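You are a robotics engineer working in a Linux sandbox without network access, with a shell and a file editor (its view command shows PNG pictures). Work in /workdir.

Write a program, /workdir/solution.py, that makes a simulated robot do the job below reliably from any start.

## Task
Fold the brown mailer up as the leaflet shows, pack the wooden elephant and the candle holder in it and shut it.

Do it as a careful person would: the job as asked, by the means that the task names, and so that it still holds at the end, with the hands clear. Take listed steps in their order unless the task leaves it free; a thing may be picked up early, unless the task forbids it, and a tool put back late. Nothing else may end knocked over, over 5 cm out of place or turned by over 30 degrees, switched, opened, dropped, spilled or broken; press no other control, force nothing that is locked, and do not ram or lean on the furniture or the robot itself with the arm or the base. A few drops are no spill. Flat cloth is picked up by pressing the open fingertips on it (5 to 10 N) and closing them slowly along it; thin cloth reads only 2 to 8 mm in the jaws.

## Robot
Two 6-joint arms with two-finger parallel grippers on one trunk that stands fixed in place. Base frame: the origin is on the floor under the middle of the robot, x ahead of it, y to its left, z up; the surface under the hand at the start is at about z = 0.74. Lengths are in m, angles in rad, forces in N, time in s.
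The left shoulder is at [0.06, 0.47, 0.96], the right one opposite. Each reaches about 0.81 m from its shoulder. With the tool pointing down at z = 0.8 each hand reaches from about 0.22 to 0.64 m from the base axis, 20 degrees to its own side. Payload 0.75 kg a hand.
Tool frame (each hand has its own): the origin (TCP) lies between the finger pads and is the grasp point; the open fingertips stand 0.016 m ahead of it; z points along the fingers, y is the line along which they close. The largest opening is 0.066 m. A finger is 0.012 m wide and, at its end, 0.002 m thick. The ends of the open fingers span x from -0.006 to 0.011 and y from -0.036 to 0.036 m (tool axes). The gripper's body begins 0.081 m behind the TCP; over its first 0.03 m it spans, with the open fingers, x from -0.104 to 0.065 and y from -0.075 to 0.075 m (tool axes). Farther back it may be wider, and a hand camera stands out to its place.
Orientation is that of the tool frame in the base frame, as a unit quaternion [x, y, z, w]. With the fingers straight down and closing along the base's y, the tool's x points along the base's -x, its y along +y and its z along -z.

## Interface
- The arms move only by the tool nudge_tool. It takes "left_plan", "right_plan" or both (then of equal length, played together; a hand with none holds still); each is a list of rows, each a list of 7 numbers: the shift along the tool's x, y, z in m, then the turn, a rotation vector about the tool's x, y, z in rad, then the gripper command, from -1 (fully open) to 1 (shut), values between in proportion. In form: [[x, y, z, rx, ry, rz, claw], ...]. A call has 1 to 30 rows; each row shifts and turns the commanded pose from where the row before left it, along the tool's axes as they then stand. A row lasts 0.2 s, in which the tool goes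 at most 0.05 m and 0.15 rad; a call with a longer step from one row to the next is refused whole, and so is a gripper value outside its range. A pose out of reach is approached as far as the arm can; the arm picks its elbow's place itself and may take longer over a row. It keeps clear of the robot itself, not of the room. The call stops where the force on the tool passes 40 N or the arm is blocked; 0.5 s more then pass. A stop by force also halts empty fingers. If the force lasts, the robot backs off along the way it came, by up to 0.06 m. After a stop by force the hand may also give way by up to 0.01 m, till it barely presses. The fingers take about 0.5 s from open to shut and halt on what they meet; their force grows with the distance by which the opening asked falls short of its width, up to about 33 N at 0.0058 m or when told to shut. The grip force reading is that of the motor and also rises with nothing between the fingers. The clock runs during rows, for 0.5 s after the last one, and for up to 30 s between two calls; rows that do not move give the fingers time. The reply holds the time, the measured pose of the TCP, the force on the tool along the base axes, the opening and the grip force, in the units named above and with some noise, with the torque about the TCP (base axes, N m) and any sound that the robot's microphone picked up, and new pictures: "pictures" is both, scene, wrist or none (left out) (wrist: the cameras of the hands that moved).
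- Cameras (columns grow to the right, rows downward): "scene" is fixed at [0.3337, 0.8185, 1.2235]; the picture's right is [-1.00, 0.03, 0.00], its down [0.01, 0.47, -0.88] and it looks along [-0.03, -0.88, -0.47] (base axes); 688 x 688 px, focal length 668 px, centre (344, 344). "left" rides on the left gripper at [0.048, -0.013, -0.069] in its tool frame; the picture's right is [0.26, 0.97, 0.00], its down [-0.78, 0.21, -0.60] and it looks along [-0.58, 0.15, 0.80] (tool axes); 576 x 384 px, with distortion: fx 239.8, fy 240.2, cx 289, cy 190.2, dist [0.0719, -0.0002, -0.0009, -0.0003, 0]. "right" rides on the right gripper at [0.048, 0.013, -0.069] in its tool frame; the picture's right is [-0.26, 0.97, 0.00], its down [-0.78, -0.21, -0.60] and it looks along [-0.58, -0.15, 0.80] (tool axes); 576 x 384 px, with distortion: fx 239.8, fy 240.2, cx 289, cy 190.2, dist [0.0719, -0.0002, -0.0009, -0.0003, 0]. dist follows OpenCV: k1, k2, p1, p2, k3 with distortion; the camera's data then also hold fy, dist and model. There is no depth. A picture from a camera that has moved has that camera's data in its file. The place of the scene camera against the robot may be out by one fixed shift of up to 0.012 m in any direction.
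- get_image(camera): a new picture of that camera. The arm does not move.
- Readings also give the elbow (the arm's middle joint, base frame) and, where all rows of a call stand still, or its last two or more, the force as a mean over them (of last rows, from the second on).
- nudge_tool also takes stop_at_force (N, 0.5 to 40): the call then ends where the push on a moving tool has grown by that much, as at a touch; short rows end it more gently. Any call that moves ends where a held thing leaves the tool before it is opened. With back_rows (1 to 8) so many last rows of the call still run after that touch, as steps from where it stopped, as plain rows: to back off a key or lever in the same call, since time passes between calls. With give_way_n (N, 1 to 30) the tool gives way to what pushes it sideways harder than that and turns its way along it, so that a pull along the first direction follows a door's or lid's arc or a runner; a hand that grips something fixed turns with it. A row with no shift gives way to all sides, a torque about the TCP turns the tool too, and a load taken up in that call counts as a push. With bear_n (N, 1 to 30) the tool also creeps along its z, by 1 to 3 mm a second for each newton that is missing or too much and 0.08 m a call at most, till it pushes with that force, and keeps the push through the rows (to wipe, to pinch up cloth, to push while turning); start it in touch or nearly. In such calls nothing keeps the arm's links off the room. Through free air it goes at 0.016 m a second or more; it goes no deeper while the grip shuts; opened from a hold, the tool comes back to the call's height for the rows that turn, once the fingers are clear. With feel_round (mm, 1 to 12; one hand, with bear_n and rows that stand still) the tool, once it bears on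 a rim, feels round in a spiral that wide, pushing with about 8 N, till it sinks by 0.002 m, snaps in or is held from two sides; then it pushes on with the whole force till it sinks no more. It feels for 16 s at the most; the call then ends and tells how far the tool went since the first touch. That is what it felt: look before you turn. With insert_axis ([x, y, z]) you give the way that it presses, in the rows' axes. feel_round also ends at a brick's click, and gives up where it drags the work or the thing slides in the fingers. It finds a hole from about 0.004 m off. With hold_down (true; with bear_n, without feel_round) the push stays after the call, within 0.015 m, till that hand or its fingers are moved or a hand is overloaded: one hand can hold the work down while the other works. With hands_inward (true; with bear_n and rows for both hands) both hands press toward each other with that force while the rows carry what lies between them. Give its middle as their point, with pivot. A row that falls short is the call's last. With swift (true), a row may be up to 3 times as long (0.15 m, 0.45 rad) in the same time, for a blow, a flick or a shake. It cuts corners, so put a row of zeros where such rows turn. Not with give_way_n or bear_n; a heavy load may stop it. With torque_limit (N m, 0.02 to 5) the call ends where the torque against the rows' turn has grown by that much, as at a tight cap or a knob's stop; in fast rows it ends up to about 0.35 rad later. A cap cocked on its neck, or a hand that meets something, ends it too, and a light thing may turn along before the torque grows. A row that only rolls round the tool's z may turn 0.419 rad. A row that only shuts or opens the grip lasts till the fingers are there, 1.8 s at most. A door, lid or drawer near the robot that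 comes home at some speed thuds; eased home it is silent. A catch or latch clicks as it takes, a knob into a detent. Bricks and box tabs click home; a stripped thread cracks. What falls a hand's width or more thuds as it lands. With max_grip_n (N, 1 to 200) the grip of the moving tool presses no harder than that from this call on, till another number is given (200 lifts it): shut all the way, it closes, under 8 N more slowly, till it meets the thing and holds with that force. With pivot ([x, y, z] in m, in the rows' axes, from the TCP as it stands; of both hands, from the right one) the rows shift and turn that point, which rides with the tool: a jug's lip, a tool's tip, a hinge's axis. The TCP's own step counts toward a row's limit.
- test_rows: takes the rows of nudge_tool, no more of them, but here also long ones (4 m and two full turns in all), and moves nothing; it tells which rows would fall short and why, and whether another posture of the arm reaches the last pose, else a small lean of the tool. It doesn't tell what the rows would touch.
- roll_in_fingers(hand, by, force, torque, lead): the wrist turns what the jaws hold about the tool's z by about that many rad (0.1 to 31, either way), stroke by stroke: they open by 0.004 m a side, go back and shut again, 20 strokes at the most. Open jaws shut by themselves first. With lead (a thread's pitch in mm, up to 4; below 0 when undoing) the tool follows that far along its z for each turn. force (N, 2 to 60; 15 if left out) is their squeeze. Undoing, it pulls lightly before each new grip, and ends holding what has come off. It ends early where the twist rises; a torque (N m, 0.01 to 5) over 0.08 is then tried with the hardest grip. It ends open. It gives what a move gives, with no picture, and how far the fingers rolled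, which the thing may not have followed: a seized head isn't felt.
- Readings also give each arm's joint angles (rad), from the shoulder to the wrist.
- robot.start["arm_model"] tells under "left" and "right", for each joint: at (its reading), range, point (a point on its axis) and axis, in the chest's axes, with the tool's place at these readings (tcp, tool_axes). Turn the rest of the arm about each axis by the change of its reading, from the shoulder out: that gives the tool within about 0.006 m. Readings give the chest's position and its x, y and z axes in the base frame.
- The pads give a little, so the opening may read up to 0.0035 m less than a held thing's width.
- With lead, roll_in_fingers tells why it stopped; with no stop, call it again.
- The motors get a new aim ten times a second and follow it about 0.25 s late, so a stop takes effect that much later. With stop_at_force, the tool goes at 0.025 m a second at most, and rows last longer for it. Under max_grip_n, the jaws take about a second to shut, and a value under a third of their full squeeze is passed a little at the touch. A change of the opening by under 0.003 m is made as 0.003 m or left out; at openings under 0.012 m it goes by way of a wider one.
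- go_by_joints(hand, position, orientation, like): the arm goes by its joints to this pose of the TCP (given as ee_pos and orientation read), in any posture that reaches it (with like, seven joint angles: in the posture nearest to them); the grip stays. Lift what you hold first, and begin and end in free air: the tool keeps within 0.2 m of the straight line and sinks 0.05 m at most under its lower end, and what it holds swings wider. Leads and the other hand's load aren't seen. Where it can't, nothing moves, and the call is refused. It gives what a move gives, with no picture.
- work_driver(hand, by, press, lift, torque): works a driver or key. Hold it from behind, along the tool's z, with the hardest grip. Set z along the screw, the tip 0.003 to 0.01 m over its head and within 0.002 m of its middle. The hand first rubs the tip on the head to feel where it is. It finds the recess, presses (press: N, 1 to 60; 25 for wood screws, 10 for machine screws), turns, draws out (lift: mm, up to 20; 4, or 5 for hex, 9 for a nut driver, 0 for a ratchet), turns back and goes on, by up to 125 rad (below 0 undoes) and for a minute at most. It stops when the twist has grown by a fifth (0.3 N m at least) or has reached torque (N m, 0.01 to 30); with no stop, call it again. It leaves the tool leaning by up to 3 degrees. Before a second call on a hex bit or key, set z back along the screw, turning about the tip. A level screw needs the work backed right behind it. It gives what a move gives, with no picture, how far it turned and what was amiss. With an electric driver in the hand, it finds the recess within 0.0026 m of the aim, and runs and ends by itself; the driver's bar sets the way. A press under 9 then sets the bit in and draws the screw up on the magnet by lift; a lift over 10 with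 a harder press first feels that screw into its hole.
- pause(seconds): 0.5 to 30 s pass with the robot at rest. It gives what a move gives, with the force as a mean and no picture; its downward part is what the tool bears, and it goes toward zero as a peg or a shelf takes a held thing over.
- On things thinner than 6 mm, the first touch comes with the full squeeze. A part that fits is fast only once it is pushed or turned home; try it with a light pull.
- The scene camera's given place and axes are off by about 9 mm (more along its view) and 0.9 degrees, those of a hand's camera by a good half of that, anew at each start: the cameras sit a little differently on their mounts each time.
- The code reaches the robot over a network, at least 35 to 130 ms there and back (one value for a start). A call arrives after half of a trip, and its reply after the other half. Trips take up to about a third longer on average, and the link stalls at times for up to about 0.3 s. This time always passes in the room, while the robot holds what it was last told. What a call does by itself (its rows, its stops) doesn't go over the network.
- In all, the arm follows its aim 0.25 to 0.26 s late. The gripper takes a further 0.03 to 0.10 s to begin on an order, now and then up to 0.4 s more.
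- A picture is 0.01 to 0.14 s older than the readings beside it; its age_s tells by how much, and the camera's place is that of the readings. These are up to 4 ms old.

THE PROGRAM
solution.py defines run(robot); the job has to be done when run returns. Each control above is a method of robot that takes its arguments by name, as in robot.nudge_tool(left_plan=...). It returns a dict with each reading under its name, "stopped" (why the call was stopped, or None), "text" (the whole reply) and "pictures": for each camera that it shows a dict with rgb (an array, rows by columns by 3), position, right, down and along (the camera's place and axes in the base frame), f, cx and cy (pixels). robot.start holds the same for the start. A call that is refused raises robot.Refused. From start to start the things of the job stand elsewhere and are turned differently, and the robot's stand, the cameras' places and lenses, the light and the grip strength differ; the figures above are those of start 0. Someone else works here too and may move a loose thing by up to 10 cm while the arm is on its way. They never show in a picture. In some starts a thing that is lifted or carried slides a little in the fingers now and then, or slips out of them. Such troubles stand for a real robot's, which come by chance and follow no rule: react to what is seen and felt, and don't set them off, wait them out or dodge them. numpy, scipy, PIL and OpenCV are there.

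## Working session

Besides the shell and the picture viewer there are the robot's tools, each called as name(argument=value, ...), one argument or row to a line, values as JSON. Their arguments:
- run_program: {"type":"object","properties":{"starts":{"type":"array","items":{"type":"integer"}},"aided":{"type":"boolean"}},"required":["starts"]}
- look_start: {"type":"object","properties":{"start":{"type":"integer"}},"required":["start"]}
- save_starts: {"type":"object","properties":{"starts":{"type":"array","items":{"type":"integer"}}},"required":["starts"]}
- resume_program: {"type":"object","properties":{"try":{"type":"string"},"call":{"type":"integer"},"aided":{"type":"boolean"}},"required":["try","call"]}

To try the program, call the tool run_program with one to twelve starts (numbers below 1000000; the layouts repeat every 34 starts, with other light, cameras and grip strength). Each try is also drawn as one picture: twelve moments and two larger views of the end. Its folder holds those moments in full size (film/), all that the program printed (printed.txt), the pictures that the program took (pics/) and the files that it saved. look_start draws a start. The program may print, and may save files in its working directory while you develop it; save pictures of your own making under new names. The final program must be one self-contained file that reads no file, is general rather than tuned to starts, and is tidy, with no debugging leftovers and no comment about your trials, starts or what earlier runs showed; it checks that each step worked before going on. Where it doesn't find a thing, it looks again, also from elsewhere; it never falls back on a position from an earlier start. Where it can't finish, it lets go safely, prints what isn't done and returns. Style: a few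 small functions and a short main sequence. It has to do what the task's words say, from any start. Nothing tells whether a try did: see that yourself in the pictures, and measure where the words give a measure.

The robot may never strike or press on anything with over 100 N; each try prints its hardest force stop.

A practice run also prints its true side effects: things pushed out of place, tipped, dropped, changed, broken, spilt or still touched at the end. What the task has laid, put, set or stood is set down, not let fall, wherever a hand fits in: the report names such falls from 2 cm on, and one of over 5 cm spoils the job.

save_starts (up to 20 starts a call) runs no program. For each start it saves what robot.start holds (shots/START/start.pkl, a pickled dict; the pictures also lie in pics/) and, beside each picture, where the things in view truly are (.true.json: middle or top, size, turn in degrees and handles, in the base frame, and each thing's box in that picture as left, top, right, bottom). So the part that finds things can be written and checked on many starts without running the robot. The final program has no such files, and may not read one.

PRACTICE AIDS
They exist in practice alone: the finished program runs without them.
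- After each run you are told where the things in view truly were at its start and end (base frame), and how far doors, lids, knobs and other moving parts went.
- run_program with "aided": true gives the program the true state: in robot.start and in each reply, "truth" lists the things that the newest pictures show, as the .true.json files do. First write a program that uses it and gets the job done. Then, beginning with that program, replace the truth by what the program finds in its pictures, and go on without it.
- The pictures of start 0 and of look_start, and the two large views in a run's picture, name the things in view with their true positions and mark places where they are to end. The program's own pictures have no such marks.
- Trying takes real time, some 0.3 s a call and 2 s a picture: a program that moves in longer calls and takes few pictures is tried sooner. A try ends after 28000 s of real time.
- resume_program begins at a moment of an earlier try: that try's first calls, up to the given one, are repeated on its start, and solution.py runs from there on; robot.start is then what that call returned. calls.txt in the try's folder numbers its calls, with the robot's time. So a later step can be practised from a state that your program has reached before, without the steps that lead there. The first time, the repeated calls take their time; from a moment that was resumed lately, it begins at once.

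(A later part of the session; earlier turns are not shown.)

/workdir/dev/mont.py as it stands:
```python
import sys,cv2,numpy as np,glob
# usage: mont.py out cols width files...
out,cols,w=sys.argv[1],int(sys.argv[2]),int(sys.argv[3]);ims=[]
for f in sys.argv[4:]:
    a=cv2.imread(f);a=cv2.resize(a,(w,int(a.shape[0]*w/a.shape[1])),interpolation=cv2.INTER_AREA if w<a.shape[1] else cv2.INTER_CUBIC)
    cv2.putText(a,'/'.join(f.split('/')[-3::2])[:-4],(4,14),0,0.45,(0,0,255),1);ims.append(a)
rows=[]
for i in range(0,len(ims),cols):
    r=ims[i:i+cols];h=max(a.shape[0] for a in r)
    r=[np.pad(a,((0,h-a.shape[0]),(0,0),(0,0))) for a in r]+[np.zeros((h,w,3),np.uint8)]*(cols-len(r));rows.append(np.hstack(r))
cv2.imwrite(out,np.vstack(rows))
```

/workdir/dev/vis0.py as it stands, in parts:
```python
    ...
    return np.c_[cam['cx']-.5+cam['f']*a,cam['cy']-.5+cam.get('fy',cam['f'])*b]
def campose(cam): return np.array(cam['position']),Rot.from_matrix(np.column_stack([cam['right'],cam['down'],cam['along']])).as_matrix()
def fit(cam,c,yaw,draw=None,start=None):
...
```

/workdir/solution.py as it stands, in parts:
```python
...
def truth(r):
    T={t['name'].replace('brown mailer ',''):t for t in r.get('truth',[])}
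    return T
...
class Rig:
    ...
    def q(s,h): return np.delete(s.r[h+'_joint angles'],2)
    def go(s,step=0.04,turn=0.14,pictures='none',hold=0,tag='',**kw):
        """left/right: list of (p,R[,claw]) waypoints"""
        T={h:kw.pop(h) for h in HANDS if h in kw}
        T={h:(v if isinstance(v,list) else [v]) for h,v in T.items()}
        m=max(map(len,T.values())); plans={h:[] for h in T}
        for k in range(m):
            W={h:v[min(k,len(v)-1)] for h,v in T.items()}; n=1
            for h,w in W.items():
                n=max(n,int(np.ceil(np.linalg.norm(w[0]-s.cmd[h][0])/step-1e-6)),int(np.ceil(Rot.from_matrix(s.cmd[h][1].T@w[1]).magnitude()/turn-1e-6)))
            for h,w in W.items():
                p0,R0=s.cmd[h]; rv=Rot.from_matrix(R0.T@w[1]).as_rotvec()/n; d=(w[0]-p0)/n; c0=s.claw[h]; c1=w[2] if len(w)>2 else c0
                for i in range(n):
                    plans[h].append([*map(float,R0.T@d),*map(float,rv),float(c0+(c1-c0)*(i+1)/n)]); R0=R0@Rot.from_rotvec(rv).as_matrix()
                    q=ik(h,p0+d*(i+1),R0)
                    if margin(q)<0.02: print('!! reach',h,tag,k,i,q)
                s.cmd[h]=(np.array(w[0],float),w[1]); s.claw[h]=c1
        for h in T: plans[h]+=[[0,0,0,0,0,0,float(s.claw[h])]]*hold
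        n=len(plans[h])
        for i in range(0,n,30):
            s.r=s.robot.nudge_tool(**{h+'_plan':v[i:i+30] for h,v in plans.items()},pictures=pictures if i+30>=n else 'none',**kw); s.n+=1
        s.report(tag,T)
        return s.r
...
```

```bash
cd /workdir; cat > dev/base.py <<'E'
import numpy as np, cv2, pickle, time
from scipy.spatial.transform import Rotation as Rot
from scipy.ndimage import map_coordinates
from scipy.optimize import least_squares
np.set_printoptions(precision=4, suppress=True, linewidth=200)
HANDS=('left','right'); SIDE={'left':1,'right':-1}; OTHER={'left':'right','right':'left'}
TABLE=0.74
UP=np.array([0,0,1.])
rad=np.radians
def unit(v):
    v=np.asarray(v,float); return v/np.linalg.norm(v)
def frame(z,y):
    z=unit(z); y=np.asarray(y,float); y=unit(y-z*(y@z)); return np.column_stack([np.cross(y,z),y,z])
def rx(a): c,s=np.cos(a),np.sin(a); return np.array([[1,0,0],[0,c,-s],[0,s,c]])
def ry(a): c,s=np.cos(a),np.sin(a); return np.array([[c,0,s],[0,1,0],[-s,0,c]])
def rz(a): c,s=np.cos(a),np.sin(a); return np.array([[c,-s,0],[s,c,0],[0,0,1]])
def rotv(v): return Rot.from_rotvec(v).as_matrix()
def logr(R): return Rot.from_matrix(R).as_rotvec()
def lean(az,tilt,roll=0):
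    """tool pointing down, its tip swung by tilt toward azimuth az; roll 0: big camera on the upper side"""
    return rz(rad(az))@ry(np.pi-rad(tilt))@rz(rad(roll))
UPPER,BEND,FORE,HANDL=0.30585,0.1960,0.3,0.2
LIM=np.array([[-3.054,3.054],[-1.815,1.221],[0.035,3.106],[-3.054,3.054],[-1.832,2.199],[-3.054,3.054]])
def shoulder(h): return np.array([0.06,0.47*SIDE[h],0.96])
def fk(h,q,full=False):
    s=-SIDE[h]; A=rz(s*q[0]); e=shoulder(h)+A@ry(q[1]+BEND)@UP*UPPER
    B=A@ry(q[1]+q[2]); w=e+B@UP*FORE
    C=B@rz(s*q[3]); D=C@ry(q[4]); R=D@rz(s*q[5]); p=w+R@UP*HANDL
    if full: return p,R,[shoulder(h),shoulder(h),e,e,w,w],[s*UP,A[:,1],A[:,1],s*B[:,2],C[:,1],s*R[:,2]]
    return p,R
def ik(h,p,R,near=None):
    s=-SIDE[h]; w=p-R[:,2]*HANDL-shoulder(h); d=np.linalg.norm(w)
    c=(d*d-UPPER**2-FORE**2)/(2*UPPER*FORE)
    if abs(c)>1: return None
    k=np.arccos(c); head=np.arctan2(w[1],w[0])
    q2=np.arctan2(np.hypot(w[0],w[1]),w[2])-np.arctan2(FORE*np.sin(k),UPPER+FORE*np.cos(k))-BEND; q3=k+BEND
    M=(rz(head)@ry(q2+q3)).T@R
    q5=np.arccos(np.clip(M[2,2],-1,1)); a=np.arctan2(M[1,2],M[0,2]); b=np.arctan2(M[2,1],-M[2,0])
    wrap=lambda x:(x+np.pi)%(2*np.pi)-np.pi
    Q=[np.array([s*head,q2,q3,s*a,q5,s*b]),np.array([s*head,q2,q3,wrap(s*a+np.pi),-q5,wrap(s*b+np.pi)])]
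    if near is None: return Q[0]
    return min(Q,key=lambda q:np.abs(q-near).sum())
def margin(q): return -1 if q is None else min((q-LIM[:,0]).min(),(LIM[:,1]-q).min())
def jac(h,q):
    p,R,pts,ax=fk(h,q,True);return np.array([np.r_[np.cross(a,p-c),a] for a,c in zip(ax,pts)]).T
def load(q):
    fore=3.7*np.sin(q[1]+q[2]); return 5.2*np.sin(q[1]+BEND)+fore,fore
def deadband(q):
    """command minus position of each joint while it runs down / up"""
    g2,g3=load(q)
    return np.array([-1,-3.8*g2,-4,-3,-1,-5])/1000, np.array([1,1.0*g2,10,3,-5,5])/1000*[1,1,1,1,0,1]
def truth(r): return {t['name'].replace('brown mailer ',''):t for t in r.get('truth',[])}
SHORT={'front wall':'F','back wall':'B','left front ear':'lfe','right front ear':'rfe','left back ear':'lbe','right back ear':'rbe','left outer wall':'lo','left wall top':'lt','left inner wall':'li','right outer wall':'ro','right wall top':'rt','right inner wall':'ri','lid':'lid','left lid wing':'lw','right lid wing':'rw','tuck flap':'tk'}
def tline(r):
    T=truth(r); m=T.get('brown mailer')
    return (f"{m['centre']} {m['yaw']+90:.0f} tilt {m['tilt']} " if m else '')+' '.join(f"{v}={T[k]['now']:.0f}" for k,v in SHORT.items() if k in T and abs(T[k]['now'])>0.4)+' ?'+','.join(v for k,v in SHORT.items() if k not in T)
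OUT=open('out.txt','w') if 'NOOUT' not in globals() else None
def say(*a): print(*a,file=OUT,flush=True)
class Rig:
    def __init__(s,robot):
        s.robot=robot; s.r=robot.start; s.log=[]; s.n=0
        s.off={h:np.zeros(6) for h in HANDS}; s.mount={h:np.zeros(6) for h in HANDS}
        s.qc={h:s.q(h) for h in HANDS}; s.cmd={h:s.read(h) for h in HANDS}; s.goal=dict(s.cmd); s.claw={h:-1. for h in HANDS}
    def read(s,h): return np.array(s.r[h+'_ee_pos']), Rot.from_quat(s.r[h+'_orientation']).as_matrix()
    def q(s,h): return ik(h,*s.read(h),np.delete(s.r[h+'_joint angles'],2))
    def pose(s,h): return fk(h,s.q(h)+s.off[h])
    def go(s,step=0.03,turn=0.1,pictures='none',hold=1,tag='',fresh=False,**kw):
        T={h:kw.pop(h) for h in HANDS if h in kw}
        T={h:(v if isinstance(v,list) else [v]) for h,v in T.items()}
        m=max(map(len,T.values())); plans={h:[] for h in T}
        if fresh:
            for h in T: s.goal[h]=s.pose(h)
        qd={h:ik(h,*s.goal[h],s.qc[h])-s.off[h] for h in T}
        for k in range(m):
            W={h:v[min(k,len(v)-1)] for h,v in T.items()}; n=1
            for h,w in W.items():
                n=max(n,int(np.ceil(np.linalg.norm(w[0]-s.goal[h][0])/step-1e-6)),int(np.ceil(np.linalg.norm(logr(s.goal[h][1].T@w[1]))/turn-1e-6)))
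            for h,w in W.items():
                p0,R0=s.goal[h]; rv=logr(R0.T@w[1]); c0=s.claw[h]; c1=w[2] if len(w)>2 else c0
                for i in range(1,n+1):
                    q=ik(h,p0+(w[0]-p0)*i/n,R0@rotv(rv*i/n),qd[h])
                    if margin(q)<0.02: say('!! reach',h,tag,k,i,q)
                    q=q-s.off[h]; dq=q-qd[h]; lo,hi=deadband(q); o=s.qc[h]-qd[h]
                    o=o+np.clip(np.where(dq>0,hi,lo)-o,-8*abs(dq),8*abs(dq))
                    qd[h]=q; s.qc[h]=q+o; p,R=fk(h,s.qc[h]); pc,Rc=s.cmd[h]
                    d=Rc.T@(p-pc); r=logr(Rc.T@R); f=min(1,.0495/(np.linalg.norm(d)+1e-9),.149/(np.linalg.norm(r)+1e-9)); d*=f; r*=f
                    plans[h].append([*map(float,d),*map(float,r),float(c0+(c1-c0)*i/n)]); s.cmd[h]=(pc+Rc@d,Rc@rotv(r))
                s.goal[h]=(np.array(w[0],float),w[1]); s.claw[h]=c1
        for h in T: plans[h]+=[[0,0,0,0,0,0,float(s.claw[h])]]*hold
        n=len(plans[h]); t0=s.r['time']
        for i in range(0,n,30):
            s.r=s.robot.nudge_tool(**{h+'_plan':v[i:i+30] for h,v in plans.items()},pictures=pictures if i+30>=n else 'none',**kw); s.n+=1
            if s.r['stopped']: break
        s.report(tag,T)
        return s.r
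    def report(s,tag,hands):
        o=f"#{s.n} {tag}"
        for h in hands:
            p,R=s.goal[h]; q,Q=s.pose(h)
            o+=f" |{h[0]} e{((q-p)*1000).round().astype(int)} r{np.degrees(np.linalg.norm(logr(Q@R.T))):.0f} F{np.round(s.r[h+'_wrist_force']).astype(int)} w{s.r[h+'_grip_width']*1000:.0f}"
        extra=[l for l in s.r['text'].split('\n') if not l.startswith(('time','left_','right_','chest','left joints','right joints'))]
        say(o,s.r['stopped'] or '',*extra,'||',tline(s.r))
        s.log.append(dict(s.r,n=s.n,tag=tag,qc=dict(s.qc),goal=dict(s.goal),cmd=dict(s.cmd),pictures={k:{a:b for a,b in v.items() if a!='rgb'} for k,v in s.r.get('pictures',{}).items()}))
    def mark(s,name):
        d={k:v for k,v in s.__dict__.items() if k not in('robot','r','log')}
        pickle.dump(d,open(f'state_{name}.pkl','wb')); say('MARK',name,'call',s.n)
    def restore(s,blob):
        import base64; s.__dict__.update(pickle.loads(base64.b64decode(blob)))
    def save(s): pickle.dump(s.log,open('log.pkl','wb'))
    def at(s,u,v,w): return np.array([s.box[0],s.box[1],TABLE])+rz(s.box[2])@[u/1000,v/1000,w/1000]
    def tool(s,u,v,w,az,tilt,roll=0,tip=(0,0,.016),claw=None):
        R=rz(s.box[2])@lean(az,tilt,roll); p=s.at(u,v,w)-R@tip
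        return (p,R) if claw is None else (p,R,claw)
E
cat > dev/calib.py <<'E'
HALF=np.array([(-120,11),(-120,90),(-118.5,92),(-116,120),(-101,144),(-62,144),(-60,146),(-60,154.3),(-57,161),(-53,220.5),(53,220.5),(57,161),(60,154.3),(60,146),(62,144),(101,144),(116,120),(118.5,92),(122.5,86),(128.5,100),(141,114),(156,126),(170,133),(210,133),(228,82),(234.6,82),(236,77),(266,77),(281.5,72.5),(288,62),(290,52),(290,0)])/1000
def samples(half=HALF,gap=0.005):
    P=[];N=[]
    for s in(1,-1):
        h=half*[1,s]
        for i,(a,b) in enumerate(zip(h[:-1],h[1:])):
            L=np.linalg.norm(b-a)
            if L<0.012: continue
            d=(b-a)/L
            for t in np.arange(0.003,L-0.002,gap): P.append(a+d*t);N.append(np.array([-d[1],d[0]])*s)
    return np.c_[P,np.zeros(len(P))],np.c_[N,np.zeros(len(P))]
def project(cam,C,Rc,X):
    x=(X-C)@Rc; z=np.maximum(x[:,2],1e-3); a,b=x[:,0]/z,x[:,1]/z
    if 'dist' in cam:
        k1,k2,p1,p2,k3=cam['dist']; r=np.minimum(a*a+b*b,9); g=1+k1*r+k2*r*r+k3*r**3
        a,b=a*g+2*p1*a*b+p2*(r+2*a*a),b*g+p1*(r+2*b*b)+2*p2*a*b
    return np.c_[cam['cx']-.5+cam['f']*a,cam['cy']-.5+cam.get('fy',cam['f'])*b]
def campose(cam): return np.array(cam['position']),Rot.from_matrix(np.column_stack([cam['right'],cam['down'],cam['along']])).as_matrix()
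def fit_flat(cam,box,C0,R0,wide=1.):
    rgb=cam['rgb'].astype('f'); L=np.log(rgb[...,2]+rgb[...,1]*.3+10); dark=cv2.morphologyEx((rgb.max(2)<0.42*np.percentile(rgb.max(2),70)).astype('u1'),cv2.MORPH_OPEN,np.ones((7,7)))
    bad=cv2.dilate(dark,np.ones((9,9)))
    P,N=samples(); P=P@rz(box[2]).T+[box[0],box[1],0.743]; N=N@rz(box[2]).T
    P[:,2]-=0.003*(((C0-P)*N).sum(1)>0)
    pose=lambda x:(C0+x[:3],rotv(x[3:])@R0)
    G=cv2.GaussianBlur(L,(0,0),3);gx=cv2.Sobel(G,-1,1,0)/8*(1-bad);gy=cv2.Sobel(G,-1,0,1)/8*(1-bad)
    def score(x):
        C,R=pose(x);a=project(cam,C,R,P);n=project(cam,C,R,P+N*.001)-a;n/=np.linalg.norm(n,axis=1)[:,None]+1e-9
        v=map_coordinates(gx,a.T[::-1],order=0)*n[:,0]+map_coordinates(gy,a.T[::-1],order=0)*n[:,1];return np.clip(v,-.03,.03).sum()
    rng=np.random.default_rng(0);x=np.zeros(6);best=score(x)
    for sc in[1]*int(1200*wide)+[.4]*400+[.15]*200:
        y=x*(sc<1)+rng.normal(size=6)*sc*wide*np.array([.005,.005,.005,.035,.035,.025]);v=score(y)
        if v>best:x,best=y,v
    for W,sig in((10,1.5),(6,1.2),(4,1),(3,.8),(2.5,.8)):
        G=cv2.GaussianBlur(L,(0,0),sig)
        C,R=pose(x);a=project(cam,C,R,P);t=project(cam,C,R,P+np.cross(UP,N)*.001)-a;n=np.c_[t[:,1],-t[:,0]];n/=np.linalg.norm(n,axis=1)[:,None]+1e-9
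        n*=np.sign(((project(cam,C,R,P+N*.001)-a)*n).sum(1))[:,None]
        ts=np.arange(-W-1,W+1.01,.25);S=a[:,None]+ts[None,:,None]*n[:,None];co=[S[...,1],S[...,0]]
        v=map_coordinates(G,co,order=1,mode='nearest');d=v[:,8:]-v[:,:-8];k=d.argmax(1)
        ok=(map_coordinates(bad,co,order=0,cval=1).max(1)==0)&(d.max(1)>.06)&(k>0)&(k<d.shape[1]-1)&(((P-C)@R)[:,2]>.03)
        e=a+ts[k+4][:,None]*n
        f=lambda x:np.r_[((project(cam,*pose(x),P[ok])-e[ok])*n[ok]).sum(1),x[:3]/.03,x[3:]/.2]
        r=least_squares(f,x,loss='cauchy',f_scale=max(.4,W/6),x_scale=[.001]*3+[.005]*3);x=r.x
    cov=np.linalg.inv(r.jac.T@r.jac+np.eye(6))+np.diag([.0006]*3+[.002]*3)**2
    return pose(x),ok.sum(),np.median(np.abs(r.fun[:-6])),np.linalg.cholesky(np.linalg.inv(cov)).T
def camera_pose(h,q,off,mount,eye):
    p,R=fk(h,q+off); return p+R@(eye[0]+mount[:3]),R@rotv(mount[3:])@eye[1]
def solve_cal(g,views,box0):
    def f(x):
        o=[]
        for h,q,eye,(C,R),W,box in views:
            k=3+12*HANDS.index(h); Cm,Rm=camera_pose(h,q,x[k:k+6],x[k+6:k+12],eye)
            T=rz(x[2]-box[2]); Cw=T@(C-[box[0],box[1],0])+[x[0],x[1],0]
            o.append(W@np.r_[Cm-Cw,logr(Rm@(T@R).T)])
        return np.r_[np.ravel(o),(x[:3]-box0)/[.03,.03,.1],x[3:]/np.tile([.025,.015,.015,.04,.04,.04,.004,.004,.004,.007,.007,.007],2)]
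    r=least_squares(f,np.r_[box0,np.zeros(24)],loss='soft_l1',f_scale=2); x=r.x
    g.box=x[:3].copy()
    for i,h in enumerate(HANDS): g.off[h]=x[3+12*i:9+12*i]; g.mount[h]=x[9+12*i:15+12*i]
    return np.sqrt((r.fun[:-27].reshape(-1,6)**2).mean(1))
def calibrate(g):
    m=truth(g.r)['brown mailer']; g.box=np.array([*m['centre'][:2],rad(m['yaw']+90)]); box0=g.box.copy(); c=np.r_[g.box[:2],TABLE]
    g.park={h:(np.array([0.28,0.36*SIDE[h],1.0]),lean(-SIDE[h]*30,0)) for h in HANDS}
    g.go(**g.park,pictures='scene'); views=[]
    for h in HANDS:
        s=SIDE[h]
        for (dx,dy,z,az,tilt,roll) in [(0,.1,.18,0,-20,0),(0,.1,.12,-60,-15,0),(-.03,.16,.10,-90,30,0),(-.0,.14,.12,-90,35,70),(0.05,.12,.12,-90,30,-70),(0.08,.10,.15,-120,0,0),(0.0,.0,.10,-60,10,0)]:
            r=g.go(**{h:(c+[dx,dy*s,z],lean(az*s,tilt,roll*s))},pictures='wrist',hold=2,tag='cal'); cam=r['pictures'][h]
            p,R=g.read(h); C0,R0=campose(cam); eye=(R.T@(C0-p),R.T@R0)
            P,n,med,W=fit_flat(cam,g.box,*camera_pose(h,g.q(h),g.off[h],g.mount[h],eye))
            if n>60 and med<.5: views.append((h,g.q(h),eye,P,W,g.box.copy()))
        g.go(**{h:g.park[h]})
    say('cal',solve_cal(g,views,box0).round(1),g.box,box0,*[(np.degrees(g.off[h]).round(1),(g.mount[h]*1000).round(1)) for h in HANDS])
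    for h in HANDS: g.goal[h]=g.pose(h)
    g.mark('cal')
E
cat > dev/mk.sh <<'E'
#!/bin/bash
# mk.sh exp.py [statefile]
cd /workdir; cat dev/base.py dev/calib.py > solution.py
if [ -n "$2" ]; then echo "STATE='$(base64 -w0 $2)'" >> solution.py; else echo "STATE=None" >> solution.py; fi
cat $1 >> solution.py
E
chmod +x dev/mk.sh
cat > dev/e2.py <<'E'
def run(robot):
    g=Rig(robot)
    calibrate(g)
    g.go(right=g.tool(0,-30,60,70,25,claw=1),left=g.tool(0,245,40,-90,55,90,tip=(0,-.034,.016)),tag='pre')
    for w in(20,10,5,0,-5,-10): g.go(right=g.tool(0,-30,w,70,25),tag=f'hold {w}')
    R=g.goal['left'][1]; sg=-np.sign(R[2,1]); tip=(0,sg*.034,.016); say(sg)
    for w in(20,10,5,0,-5): g.go(left=g.tool(0,235,w,-90,55,90,tip=tip),tag=f'down {w}',pictures='both' if w==-5 else 'none')
    for v in(225,220,215,210,205): g.go(left=g.tool(0,v,-3,-90,55,90,tip=tip),tag=f'in {v}',step=.003,pictures='both' if v==205 else 'none')
    for w in(2,6,10,15,20,30): g.go(left=g.tool(0,205,w,-90,55,90,tip=tip),tag=f'up {w}',step=.003,pictures='both' if w in(10,30) else 'none')
    g.save()
E
dev/mk.sh dev/e2.py
```

```text
(no output)
```

run_program(
  starts=[5],
  aided=true,
)

```text
start 5: the program ran to its end; ended at 100 s after 40 calls; force stops 0; side effects: none; picture: runs/006_start5/film.png
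truly, at the start (base frame, m): brown mailer middle [0.315, -0.041, 0.741], turned -87.0 degrees; wooden elephant middle [0.385, 0.263, 0.748], turned -159.0 degrees; brown mailer inside top [0.319, -0.04, 0.743], turned -87.0 degrees; candle holder middle [0.342, -0.339, 0.75], turned -90.0 degrees; brown mailer right inner wall middle [0.325, -0.231, 0.741], turned to 0.0 degrees (shut 90.0, open 0.0); brown mailer right wall top middle [0.323, -0.198, 0.741], turned to 0.0 degrees (shut 90.0, open 0.0); brown mailer right back ear middle [0.409, -0.152, 0.741], turned to 0.0 degrees (shut 90.0, open 0.0); brown mailer right outer wall middle [0.321, -0.164, 0.741], turned to -0.0 degrees (shut 90.0, open 0.0); brown mailer right lid wing middle [0.498, -0.136, 0.741], turned to 0.0 degrees (shut 90.0, open 0.0); brown mailer right front ear middle [0.233, -0.161, 0.741], turned to -0.0 degrees (shut 90.0, open 0.0); brown mailer left outer wall middle [0.308, 0.083, 0.741], turned to -0.0 degrees (shut 90.0, open 0.0); brown mailer left wall top middle [0.306, 0.117, 0.741], turned to 0.0 degrees (shut 90.0, open 0.0); brown mailer left front ear middle [0.22, 0.071, 0.741], turned to -0.0 degrees (shut 90.0, open 0.0); brown mailer left inner wall middle [0.304, 0.15, 0.741], turned to 0.0 degrees (shut 90.0, open 0.0); brown mailer back wall middle [0.404, -0.036, 0.741], turned to -0.0 degrees (shut 90.0, open 0.0); brown mailer left back ear middle [0.397, 0.08, 0.741], turned to 0.0 degrees (shut 90.0, open 0.0)
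truly, at the end (base frame, m): brown mailer middle [0.315, -0.041, 0.741], turned -87.0 degrees; wooden elephant middle [0.385, 0.263, 0.748], turned -159.0 degrees; brown mailer inside top [0.319, -0.04, 0.743], turned -87.0 degrees; candle holder middle [0.342, -0.339, 0.75], turned -90.0 degrees; brown mailer right outer wall middle [0.321, -0.164, 0.741], turned to -0.0 degrees (shut 90.0, open 0.0); brown mailer right wall top middle [0.323, -0.198, 0.741], turned to 0.0 degrees (shut 90.0, open 0.0); brown mailer right inner wall middle [0.325, -0.231, 0.741], turned to 0.0 degrees (shut 90.0, open 0.0); brown mailer right front ear middle [0.233, -0.161, 0.741], turned to -0.0 degrees (shut 90.0, open 0.0); brown mailer right back ear middle [0.409, -0.152, 0.741], turned to 0.0 degrees (shut 90.0, open 0.0); brown mailer front wall middle [0.225, -0.045, 0.741], turned to 0.0 degrees (shut 90.0, open 0.0); brown mailer left inner wall middle [0.304, 0.15, 0.741], turned to 0.0 degrees (shut 90.0, open 0.0); brown mailer back wall middle [0.404, -0.036, 0.741], turned to -0.0 degrees (shut 90.0, open 0.0); brown mailer left wall top middle [0.306, 0.117, 0.741], turned to 0.0 degrees (shut 90.0, open 0.0); brown mailer right lid wing middle [0.498, -0.136, 0.741], turned to 0.0 degrees (shut 90.0, open 0.0); brown mailer left outer wall middle [0.308, 0.083, 0.741], turned to -0.0 degrees (shut 90.0, open 0.0); brown mailer left back ear middle [0.397, 0.08, 0.741], turned to 0.0 degrees (shut 90.0, open 0.0)
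truly, parts that move: brown mailer right inner wall turns from 90 (shut) to 0 (open) degrees: 0 at the start, 0 to 0 on the way, 0 at the end; brown mailer right wall top turns from 90 (shut) to 0 (open) degrees: 0 at the start, 0 to 0 on the way, 0 at the end; brown mailer right back ear turns from 90 (shut) to 0 (open) degrees: 0 at the start, 0 to 0 on the way, 0 at the end; brown mailer right outer wall turns from 90 (shut) to 0 (open) degrees: -0 at the start, -0 to -0 on the way, -0 at the end; brown mailer right lid wing turns from 90 (shut) to 0 (open) degrees: 0 at the start, 0 to 0 on the way, 0 at the end; brown mailer right front ear turns from 90 (shut) to 0 (open) degrees: -0 at the start, -0 to -0 on the way, -0 at the end; brown mailer left outer wall turns from 90 (shut) to 0 (open) degrees: -0 at the start, -0 to -0 on the way, -0 at the end; brown mailer left wall top turns from 90 (shut) to 0 (open) degrees: 0 at the start, 0 to 0 on the way, 0 at the end
```

```bash
cd /workdir; cat > dev/last.sh <<'E'
ls -d /workdir/runs/* | tail -1
E
chmod +x dev/last.sh; L=$(dev/last.sh); cat $L/out.txt | sed 's/?.*//' | cut -c1-220; python3 dev/mont.py pics/a.png 4 480 $(ls $L/pics/*_scene.png | tail -n 4) $(ls $L/pics/*_left.png | tail -n 4)
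```

```text
#1  |l e[-3  0 -3] r1 F[ 7 -4  3] w66 |r e[-1  1 -1] r0 F[6 4 1] w66  || [0.315, -0.041, 0.741] 3 tilt 0  
#2 cal |l e[ 0  2 -1] r0 F[-10  13  -3] w66  || [0.315, -0.041, 0.741] 3 tilt 0  
#3 cal |l e[0 1 0] r0 F[ 2 -4  3] w66  || [0.315, -0.041, 0.741] 3 tilt 0  
#4 cal |l e[-2  0  0] r1 F[ 6 -8 -3] w66  || [0.315, -0.041, 0.741] 3 tilt 0  
#5 cal |l e[-1 -1  2] r1 F[-5  4  0] w66  || [0.315, -0.041, 0.741] 3 tilt 0  
#6 cal |l e[-2  0  1] r0 F[-7  7  1] w66  || [0.315, -0.041, 0.741] 3 tilt 0  
#7 cal |l e[0 0 0] r0 F[-11  13  -2] w66  || [0.315, -0.041, 0.741] 3 tilt 0  
#8 cal |l e[1 2 0] r0 F[-4  9  2] w66  || [0.315, -0.041, 0.741] 3 tilt 0  
#9  |l e[-1  1 -3] r1 F[ 7 -4  2] w66  || [0.315, -0.041, 0.741] 3 tilt 0  
#10 cal |r e[3 0 1] r0 F[-7 -8 -1] w66  || [0.315, -0.041, 0.741] 3 tilt 0  
#11 cal |r e[ 1 -2  1] r1 F[2 2 4] w66  || [0.315, -0.041, 0.741] 3 tilt 0  
#12 cal |r e[-1 -1 -2] r0 F[ 6  4 -5] w66  || [0.315, -0.041, 0.741] 3 tilt 0  
#13 cal |r e[1 0 3] r1 F[-5 -3  2] w66  || [0.315, -0.041, 0.741] 3 tilt 0  
#14 cal |r e[-1  0  2] r0 F[-5 -4  2] w66  || [0.315, -0.041, 0.741] 3 tilt 0  
#15 cal |r e[ 1 -1  1] r0 F[-8 -8 -1] w66  || [0.315, -0.041, 0.741] 3 tilt 0  
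#16 cal |r e[ 2 -2 -2] r1 F[-3 -6  2] w66  || [0.315, -0.041, 0.741] 3 tilt 0  
#17  |r e[-1 -1 -3] r0 F[7 5 2] w66  || [0.315, -0.041, 0.741] 3 tilt 0  
cal [0.3 0.6 0.6 0.6 0.5 0.8 0.7 0.6 0.6 0.6 0.5 1.5 0.6 1.1] [ 0.3224 -0.0408  0.0488] [ 0.315  -0.041   0.0524] (array([ 1. ,  0.6, -0.5, -2.5, -2.8,  0.8]), array([-4.7,  2.1,  0.9, -5.7, -2. , -0.6])) (array([-0.3, -
MARK cal call 17
!! reach left pre 0 17 [ 0.5162 -0.1318  2.6353  1.7225  0.3498  3.066 ]
#18 pre |l e[-8 59 70] r54 F[ 1 -2  4] w66 |r e[-11 -98  64] r18 F[-4 -6  1] w22  left hand out of reach, approached as far as the arm can: row 17 (row 17: joint 6 at its end (1 is at the shoulder); short by 0.005 m and 
#19 hold 20 |r e[ -18 -101   68] r18 F[1 1 4] w0  || [0.315, -0.041, 0.741] 3 tilt 0  
#20 hold 10 |r e[-18 -99  69] r17 F[1 2 5] w0  || [0.315, -0.041, 0.741] 3 tilt 0  
#21 hold 5 |r e[-17 -99  69] r17 F[-1 -1  3] w0  || [0.315, -0.041, 0.741] 3 tilt 0  
#22 hold 0 |r e[-16 -98  70] r17 F[1 2 3] w0  || [0.315, -0.041, 0.741] 3 tilt 0  
#23 hold -5 |r e[-15 -98  69] r17 F[0 2 4] w0  || [0.315, -0.041, 0.741] 3 tilt 0  
#24 hold -10 |r e[-15 -99  70] r17 F[0 1 4] w0  || [0.315, -0.041, 0.741] 3 tilt 0  
-1.0
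#25 down 20 |l e[-10  70  86] r55 F[-1  2  1] w66  left hand out of reach, approached as far as the arm can: row 1 (row 1: joint 6 at its end (1 is at the shoulder); short by 0.021 m and 0.0 rad) || [0.315, -0.041, 0.741
#26 down 10 |l e[-11  69  96] r55 F[0 1 3] w66  left hand out of reach, approached as far as the arm can: row 1 (row 1: joint 6 at its end (1 is at the shoulder); short by 0.007 m and 0.0 rad) || [0.315, -0.041, 0.741] 3
#27 down 5 |l e[-12  68  99] r55 F[1 0 3] w66  || [0.315, -0.041, 0.741] 3 tilt 0  
#28 down 0 |l e[-13  68 103] r55 F[2 1 2] w66  left hand out of reach, approached as far as the arm can: row 1 (row 1: joint 6 at its end (1 is at the shoulder); short by 0.007 m and 0.0 rad) || [0.315, -0.041, 0.741] 3 
#29 down -5 |l e[-15  67 107] r55 F[1 1 2] w66  || [0.315, -0.041, 0.741] 3 tilt 0  
#30 in 225 |l e[ -7  75 103] r55 F[-6  3  2] w66  || [0.315, -0.041, 0.741] 3 tilt 0  
#31 in 220 |l e[-8 76 99] r56 F[-6  4  0] w66  || [0.315, -0.041, 0.741] 3 tilt 0  
#32 in 215 |l e[-8 80 99] r56 F[-5  4  0] w66  left hand out of reach, approached as far as the arm can: row 1 (row 1: joint 6 at its end (1 is at the shoulder); short by 0.004 m and 0.0 rad) || [0.315, -0.041, 0.741] 3 
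#33 in 210 |l e[-6 82 98] r56 F[-6  4  1] w66  || [0.315, -0.041, 0.741] 3 tilt 0  
#34 in 205 |l e[-3 83 97] r56 F[-6  4  2] w66  || [0.315, -0.041, 0.741] 3 tilt 0  
#35 up 2 |l e[-2 83 94] r56 F[-1  2 -5] w66  || [0.315, -0.041, 0.741] 3 tilt 0  
#36 up 6 |l e[ 1 83 94] r56 F[-1  0 -5] w66  || [0.315, -0.041, 0.741] 3 tilt 0  
#37 up 10 |l e[ 3 84 93] r56 F[-1  0 -4] w66  || [0.315, -0.041, 0.741] 3 tilt 0  
#38 up 15 |l e[ 7 83 92] r56 F[-1 -1 -5] w66  || [0.315, -0.041, 0.741] 3 tilt 0  
#39 up 20 |l e[ 9 84 92] r56 F[-1  0 -6] w66  || [0.315, -0.041, 0.741] 3 tilt 0  
#40 up 30 |l e[14 84 90] r56 F[-2  0 -6] w66  || [0.315, -0.041, 0.741] 3 tilt 0  
```

View /workdir/pics/a.png

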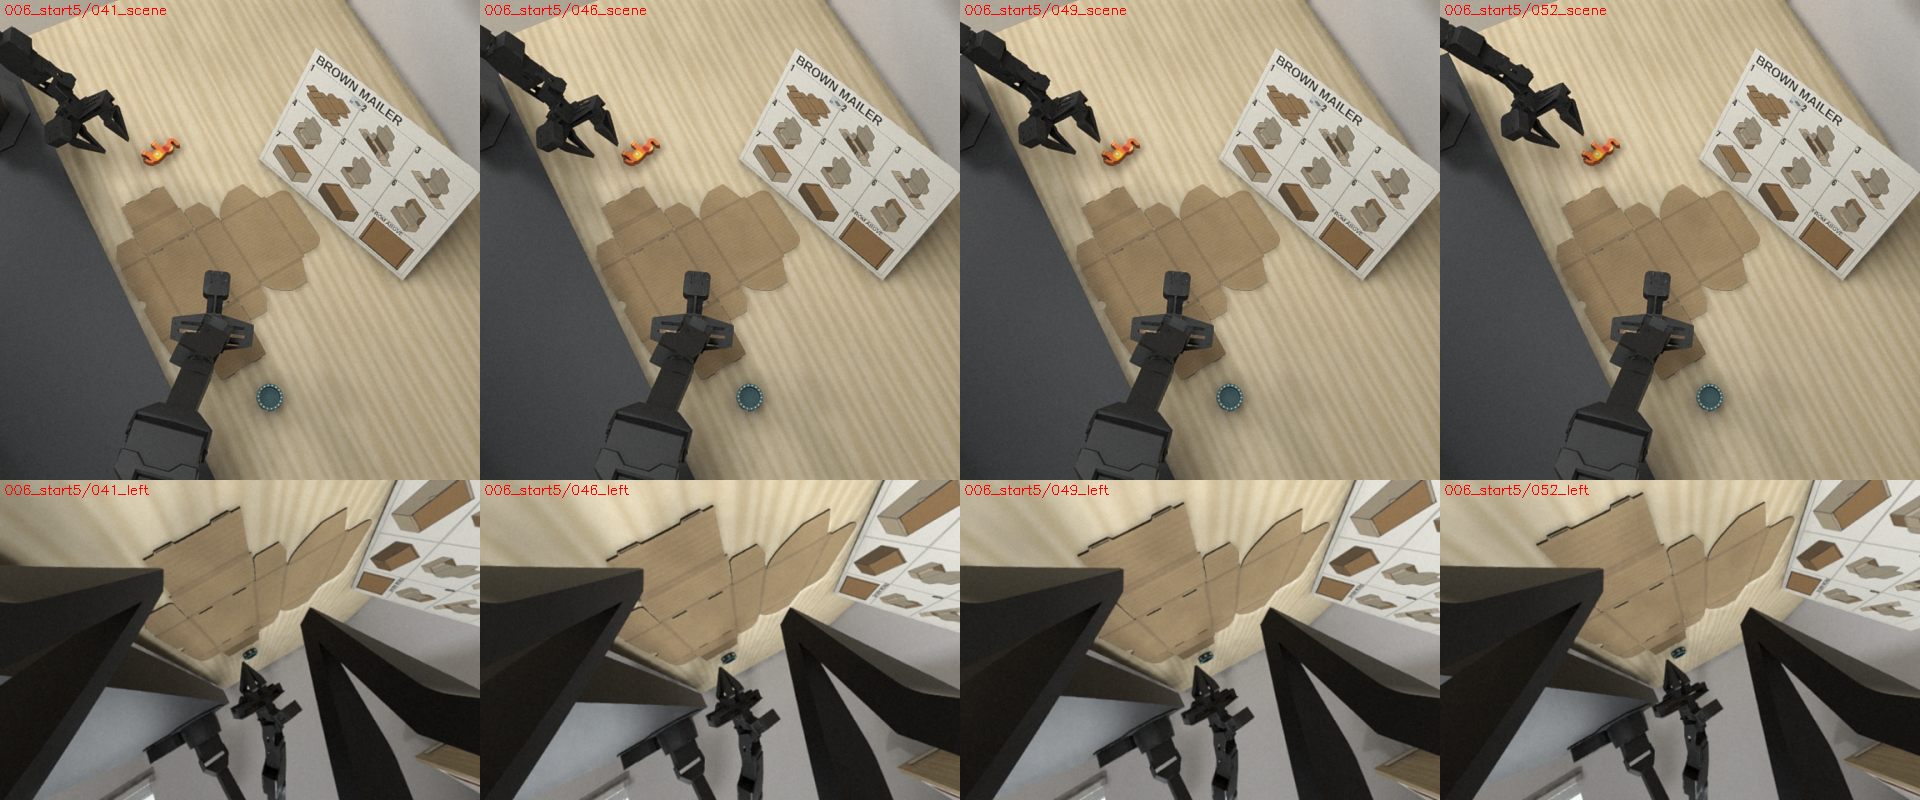

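```bash
cd /workdir; python3 - <<'E'
s=open('dev/base.py').read()
a=s.index("    def go(s,");b=s.index("    def report(")
new='''    def go(s,step=0.03,turn=0.1,pictures='none',hold=1,tag='',fresh=False,joint=False,**kw):
        T={h:kw.pop(h) for h in HANDS if h in kw}
        T={h:(v if isinstance(v,list) else [v]) for h,v in T.items()}
        m=max(map(len,T.values())); plans={h:[] for h in T}
        if fresh:
            for h in T: s.goal[h]=s.pose(h)
        qd={h:ik(h,*s.goal[h],s.qc[h]) for h in T}; path={h:[] for h in T}
        for k in range(m):
            W={h:v[min(k,len(v)-1)] for h,v in T.items()}; n=1; q0={h:path[h][-1][0] if path[h] else qd[h] for h in T}
            for h,w in W.items():
                n=max(n,int(np.ceil(np.linalg.norm(w[0]-s.goal[h][0])/step-1e-6)),int(np.ceil(np.linalg.norm(logr(s.goal[h][1].T@w[1]))/turn-1e-6)))
                if joint:
                    q1=ik(h,*w[:2])
                    if q1 is None: raise RuntimeError(f'reach {h} {tag} {k}')
                    n=max(n,int(np.ceil((np.abs(q1-q0[h])/[.07,.07,.1,.14,.14,.14]).max())))
            for h,w in W.items():
                p0,R0=s.goal[h]; rv=logr(R0.T@w[1]); c0=s.claw[h]; c1=w[2] if len(w)>2 else c0; q=q0[h]
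                for i in range(1,n+1):
                    q=q0[h]+(ik(h,*w[:2])-q0[h])*i/n if joint else ik(h,p0+(w[0]-p0)*i/n,R0@rotv(rv*i/n),q)
                    if q is None or margin(q-s.off[h])<0.02: raise RuntimeError(f'reach {h} {tag} {k} {i} {q}')
                    path[h].append((q,c0+(c1-c0)*i/n))
                s.goal[h]=(np.array(w[0],float),w[1]); s.claw[h]=c1
        for h in T:
            for q,c in path[h]:
                dq=q-qd[h]; lo,hi=deadband(q); o=s.qc[h]-qd[h]+s.off[h]
                o=o+np.clip(np.where(dq>0,hi,lo)-o,-8*abs(dq),8*abs(dq))
                qd[h]=q; s.qc[h]=q-s.off[h]+o; p,R=fk(h,s.qc[h]); pc,Rc=s.cmd[h]
                d=Rc.T@(p-pc); r=logr(Rc.T@R); f=min(1,.0495/(np.linalg.norm(d)+1e-9),.149/(np.linalg.norm(r)+1e-9)); d*=f; r*=f
                plans[h].append([*map(float,d),*map(float,r),float(np.clip(c,-1,1))]); s.cmd[h]=(pc+Rc@d,Rc@rotv(r))
            plans[h]+=[[0,0,0,0,0,0,float(s.claw[h])]]*hold
        s.path=path
        n=len(plans[h]); t0=s.r['time']
        for i in range(0,n,30):
            s.r=s.robot.nudge_tool(**{h+'_plan':v[i:i+30] for h,v in plans.items()},pictures=pictures if i+30>=n else 'none',**kw); s.n+=1
            if s.r['stopped'] or 'out of reach' in s.r['text']:
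                s.report(tag,T); raise RuntimeError('stopped')
        s.report(tag,T)
        return s.r
'''
s=s[:a]+new+s[b:]
s+='''
def run(robot):
    g=Rig(robot)
    try:
        if STATE: g.restore(STATE)
        main(g)
    except Exception as e:
        import traceback; say(traceback.format_exc()[-400:])
    g.save()
'''
s=s.replace("not in('robot','r','log')","not in('robot','r','log','path')")
open('dev/base.py','w').write(s)
E
cat > dev/e3.py <<'E'
def main(g):
    for roll in (0,90):
        g.go(left=(np.array([.36,.02,.87]),lean(-60,80,roll)),right=(np.array([.33,-.02,1.10]),lean(60,-25,0)),joint=True,pictures='both')
    g.go(left=(np.array([.36,.02,.87]),lean(-60,80,90),1),pictures='both',right=g.goal['right'],hold=3)
E
dev/mk.sh dev/e3.py runs/006_start5/state_cal.pkl; python3 -c "
import sys;sys.path.insert(0,'dev');NOOUT=1
exec(open('dev/base.py').read())
print(ik('left',np.array([.36,.02,.87]),lean(-60,80,0)),ik('left',np.array([.36,.02,.87]),lean(-60,80,90)),ik('right',np.array([.33,-.02,1.10]),lean(60,-25,0)),ik('right',np.array([.29,-.08,1.08]),lean(60,-10,0)))"
```

```text
[ 0.946   0.5904  2.1103  3.0197  0.958  -3.0889] [0.946  0.5904 2.1103 3.0197 0.958  1.6235] None [ 1.0386  0.5165  0.7652 -0.0017  2.0344 -0.0092]
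```

```bash
cd /workdir; python3 - <<'E'
s=open('dev/base.py').read()
s=s.replace("def load(q):",'''def reach(h,p,R,q,stiff=0.):
    """joints near q for a pose; the lean gives a little where the wrist is stretched straight"""
    e=ik(h,p,R,q)
    if e is None: return None
    if abs(e[4])>.3 and abs(e[3]-q[3])<.6: return e
    q0=q; q=np.r_[e[:3],q[3],q[4],q[5]]; W=np.array([50,50,50,1,1,1.])
    for _ in range(25):
        P,Q=fk(h,q); J=jac(h,q)*W[:,None]; r=np.r_[p-P,logr(R@Q.T)]*W; A=J.T@J+np.eye(6)*1e-3; b=J.T@r
        k=max(0,.3-abs(q[4]))**2; A[3,3]+=k; b[3]+=k*(q0[3]-q[3]); d=np.linalg.solve(A,b); q=q+d*min(1,.4/np.abs(d).max())
        if np.abs(d).max()<1e-5: break
    return q
def posture(h,p,R):
    e=ik(h,p,R,np.zeros(6))
    if e is None: return None
    a=ik(h,p,R); b=np.r_[a[:3],(a[3]+2*np.pi)%(2*np.pi)-np.pi,-a[4],(a[5]+2*np.pi)%(2*np.pi)-np.pi]
    e=min((a,b),key=lambda q:abs(q[3])+.7*abs(q[5]))
    if abs(e[4])<.3: return reach(h,p,R,np.r_[e[:3],0,e[4]*np.cos(e[3]),(e[3]+e[5]+np.pi)%(2*np.pi)-np.pi])
    return e
def load(q):''')
s=s.replace("qd={h:ik(h,*s.goal[h],s.qc[h]) for h in T}","qd={h:s.q(h)+s.off[h] if fresh or h not in s.qd else s.qd[h] for h in T}")
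s=s.replace("q1=ik(h,*w[:2])\n","q1=posture(h,*w[:2])\n").replace("q=q0[h]+(ik(h,*w[:2])-q0[h])*i/n if joint else ik(h,p0+(w[0]-p0)*i/n,R0@rotv(rv*i/n),q)","q=q0[h]+(q1-q0[h])*i/n if joint else reach(h,p0+(w[0]-p0)*i/n,R0@rotv(rv*i/n),q)")
s=s.replace("c1=w[2] if len(w)>2 else c0; q=q0[h]","c1=w[2] if len(w)>2 else c0; q=q0[h]; q1=posture(h,*w[:2]) if joint else None")
s=s.replace("        s.path=path\n","        s.path=path; s.qd.update(qd)\n").replace("s.log=[]; s.n=0","s.log=[]; s.n=0; s.qd={}")
s=s.replace("    def q(s,h): return ik(h,*s.read(h),np.delete(s.r[h+'_joint angles'],2))","    def q(s,h): return reach(h,*s.read(h),np.delete(s.r[h+'_joint angles'],2))")
s=s.replace("""r{np.degrees(np.linalg.norm(logr(Q@R.T))):.0f} F""","""r{np.degrees(np.linalg.norm(logr(Q@R.T))):.0f}{' Q4!%.1f'%(s.q(h)[3]-s.qc[h][3]) if abs(s.q(h)[3]-s.qc[h][3])>.1 else ''} F""")
open('dev/base.py','w').write(s)
E
cat > dev/e3.py <<'E'
def main(g):
    for roll in (0,90):
        g.go(left=(np.array([.36,.02,.87]),lean(-60,80,roll)),right=(np.array([.30,-.06,1.07]),lean(60,-12,0)),joint=True,pictures='both')
    g.go(left=(np.array([.36,.02,.87]),lean(-60,80,90),1),pictures='both',right=g.goal['right'],hold=3)
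E
dev/mk.sh dev/e3.py runs/006_start5/state_cal.pkl
```

```text
(no output)
```

resume_program(
  try="006_start5",
  call=17,
  aided=true,
)

```text
start 5: the program ran to its end; ended at 70 s after 0 calls; force stops 0; side effects: none; picture: runs/007_start5/film.png
truly, at the start (base frame, m): brown mailer middle [0.315, -0.041, 0.741], turned -87.0 degrees; wooden elephant middle [0.385, 0.263, 0.748], turned -159.0 degrees; brown mailer inside top [0.319, -0.04, 0.743], turned -87.0 degrees; candle holder middle [0.342, -0.339, 0.75], turned -90.0 degrees; brown mailer right inner wall middle [0.325, -0.231, 0.741], turned to 0.0 degrees (shut 90.0, open 0.0); brown mailer right wall top middle [0.323, -0.198, 0.741], turned to 0.0 degrees (shut 90.0, open 0.0); brown mailer right back ear middle [0.409, -0.152, 0.741], turned to 0.0 degrees (shut 90.0, open 0.0); brown mailer right outer wall middle [0.321, -0.164, 0.741], turned to -0.0 degrees (shut 90.0, open 0.0); brown mailer right lid wing middle [0.498, -0.136, 0.741], turned to 0.0 degrees (shut 90.0, open 0.0); brown mailer right front ear middle [0.233, -0.161, 0.741], turned to -0.0 degrees (shut 90.0, open 0.0); brown mailer left outer wall middle [0.308, 0.083, 0.741], turned to -0.0 degrees (shut 90.0, open 0.0); brown mailer left wall top middle [0.306, 0.117, 0.741], turned to 0.0 degrees (shut 90.0, open 0.0); brown mailer left front ear middle [0.22, 0.071, 0.741], turned to -0.0 degrees (shut 90.0, open 0.0); brown mailer left inner wall middle [0.304, 0.15, 0.741], turned to 0.0 degrees (shut 90.0, open 0.0); brown mailer back wall middle [0.404, -0.036, 0.741], turned to -0.0 degrees (shut 90.0, open 0.0); brown mailer left back ear middle [0.397, 0.08, 0.741], turned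 to 0.0 degrees (shut 90.0, open 0.0)
truly, at the end (base frame, m): brown mailer middle [0.315, -0.041, 0.741], turned -87.0 degrees; wooden elephant middle [0.385, 0.263, 0.748], turned -159.0 degrees; brown mailer inside top [0.319, -0.04, 0.743], turned -87.0 degrees; candle holder middle [0.342, -0.339, 0.75], turned -90.0 degrees; brown mailer right inner wall middle [0.325, -0.231, 0.741], turned to 0.0 degrees (shut 90.0, open 0.0); brown mailer right wall top middle [0.323, -0.198, 0.741], turned to 0.0 degrees (shut 90.0, open 0.0); brown mailer right outer wall middle [0.321, -0.164, 0.741], turned to -0.0 degrees (shut 90.0, open 0.0); brown mailer right front ear middle [0.233, -0.161, 0.741], turned to -0.0 degrees (shut 90.0, open 0.0); brown mailer left inner wall middle [0.304, 0.15, 0.741], turned to 0.0 degrees (shut 90.0, open 0.0); brown mailer left wall top middle [0.306, 0.117, 0.741], turned to 0.0 degrees (shut 90.0, open 0.0); brown mailer right back ear middle [0.409, -0.152, 0.741], turned to 0.0 degrees (shut 90.0, open 0.0); brown mailer left outer wall middle [0.308, 0.083, 0.741], turned to -0.0 degrees (shut 90.0, open 0.0); brown mailer left front ear middle [0.22, 0.071, 0.741], turned to -0.0 degrees (shut 90.0, open 0.0); brown mailer left back ear middle [0.397, 0.08, 0.741], turned to 0.0 degrees (shut 90.0, open 0.0); brown mailer right lid wing middle [0.498, -0.136, 0.741], turned to 0.0 degrees (shut 90.0, open 0.0); brown mailer front wall middle [0.225, -0.045, 0.741], turned to 0.0 degrees (shut 90.0, open 0.0)
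truly, parts that move: brown mailer right inner wall turns from 90 (shut) to 0 (open) degrees: 0 at the start, 0 to 0 on the way, 0 at the end; brown mailer right wall top turns from 90 (shut) to 0 (open) degrees: 0 at the start, 0 to 0 on the way, 0 at the end; brown mailer right back ear turns from 90 (shut) to 0 (open) degrees: 0 at the start, 0 to 0 on the way, 0 at the end; brown mailer right outer wall turns from 90 (shut) to 0 (open) degrees: -0 at the start, -0 to -0 on the way, -0 at the end; brown mailer right lid wing turns from 90 (shut) to 0 (open) degrees: 0 at the start, 0 to 0 on the way, 0 at the end; brown mailer right front ear turns from 90 (shut) to 0 (open) degrees: -0 at the start, -0 to -0 on the way, -0 at the end; brown mailer left outer wall turns from 90 (shut) to 0 (open) degrees: -0 at the start, -0 to -0 on the way, -0 at the end; brown mailer left wall top turns from 90 (shut) to 0 (open) degrees: 0 at the start, 0 to 0 on the way, 0 at the end
```

```bash
cd /workdir; L=$(dev/last.sh); echo $L; cat $L/out.txt | sed 's/?.*//' | cut -c1-220; ls $L/pics/*.png | tail -12; python3 dev/mont.py pics/a.png 3 600 $(ls $L/pics/*_scene.png | tail -n 3) $(ls $L/pics/*_right.png | tail -n 3)
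```

```text
/workdir/runs/007_start5
^^^^^^^^^^^^^^^^^^^^^^^^^^^^^^^^^^^^^^^^^^^^^^^^^^^^^^^^^^^^^^^^^^^^^^^^^^^^^^^^^^^^^^^
  File "solution.py", line 104, in go
    if q is None or margin(q-s.off[h])<0.02: raise RuntimeError(f'reach {h} {tag} {k} {i} {q}')
                                             ^^^^^^^^^^^^^^^^^^^^^^^^^^^^^^^^^^^^^^^^^^^^^^^^^^
RuntimeError: reach right  0 17 [ 1.0417  0.7063  0.4672 -0.0014  2.1775 -0.0062]
ls: cannot access '/workdir/runs/007_start5/pics/*.png': No such file or directory
ls: cannot access '/workdir/runs/007_start5/pics/*_scene.png': No such file or directory
ls: cannot access '/workdir/runs/007_start5/pics/*_right.png': No such file or directory
Traceback (most recent call last):
  File "/workdir/dev/mont.py", line 11, in <module>
    cv2.imwrite(out,np.vstack(rows))
                    ~~~~~~~~~^^^^^^
ValueError: need at least one array to concatenate
```

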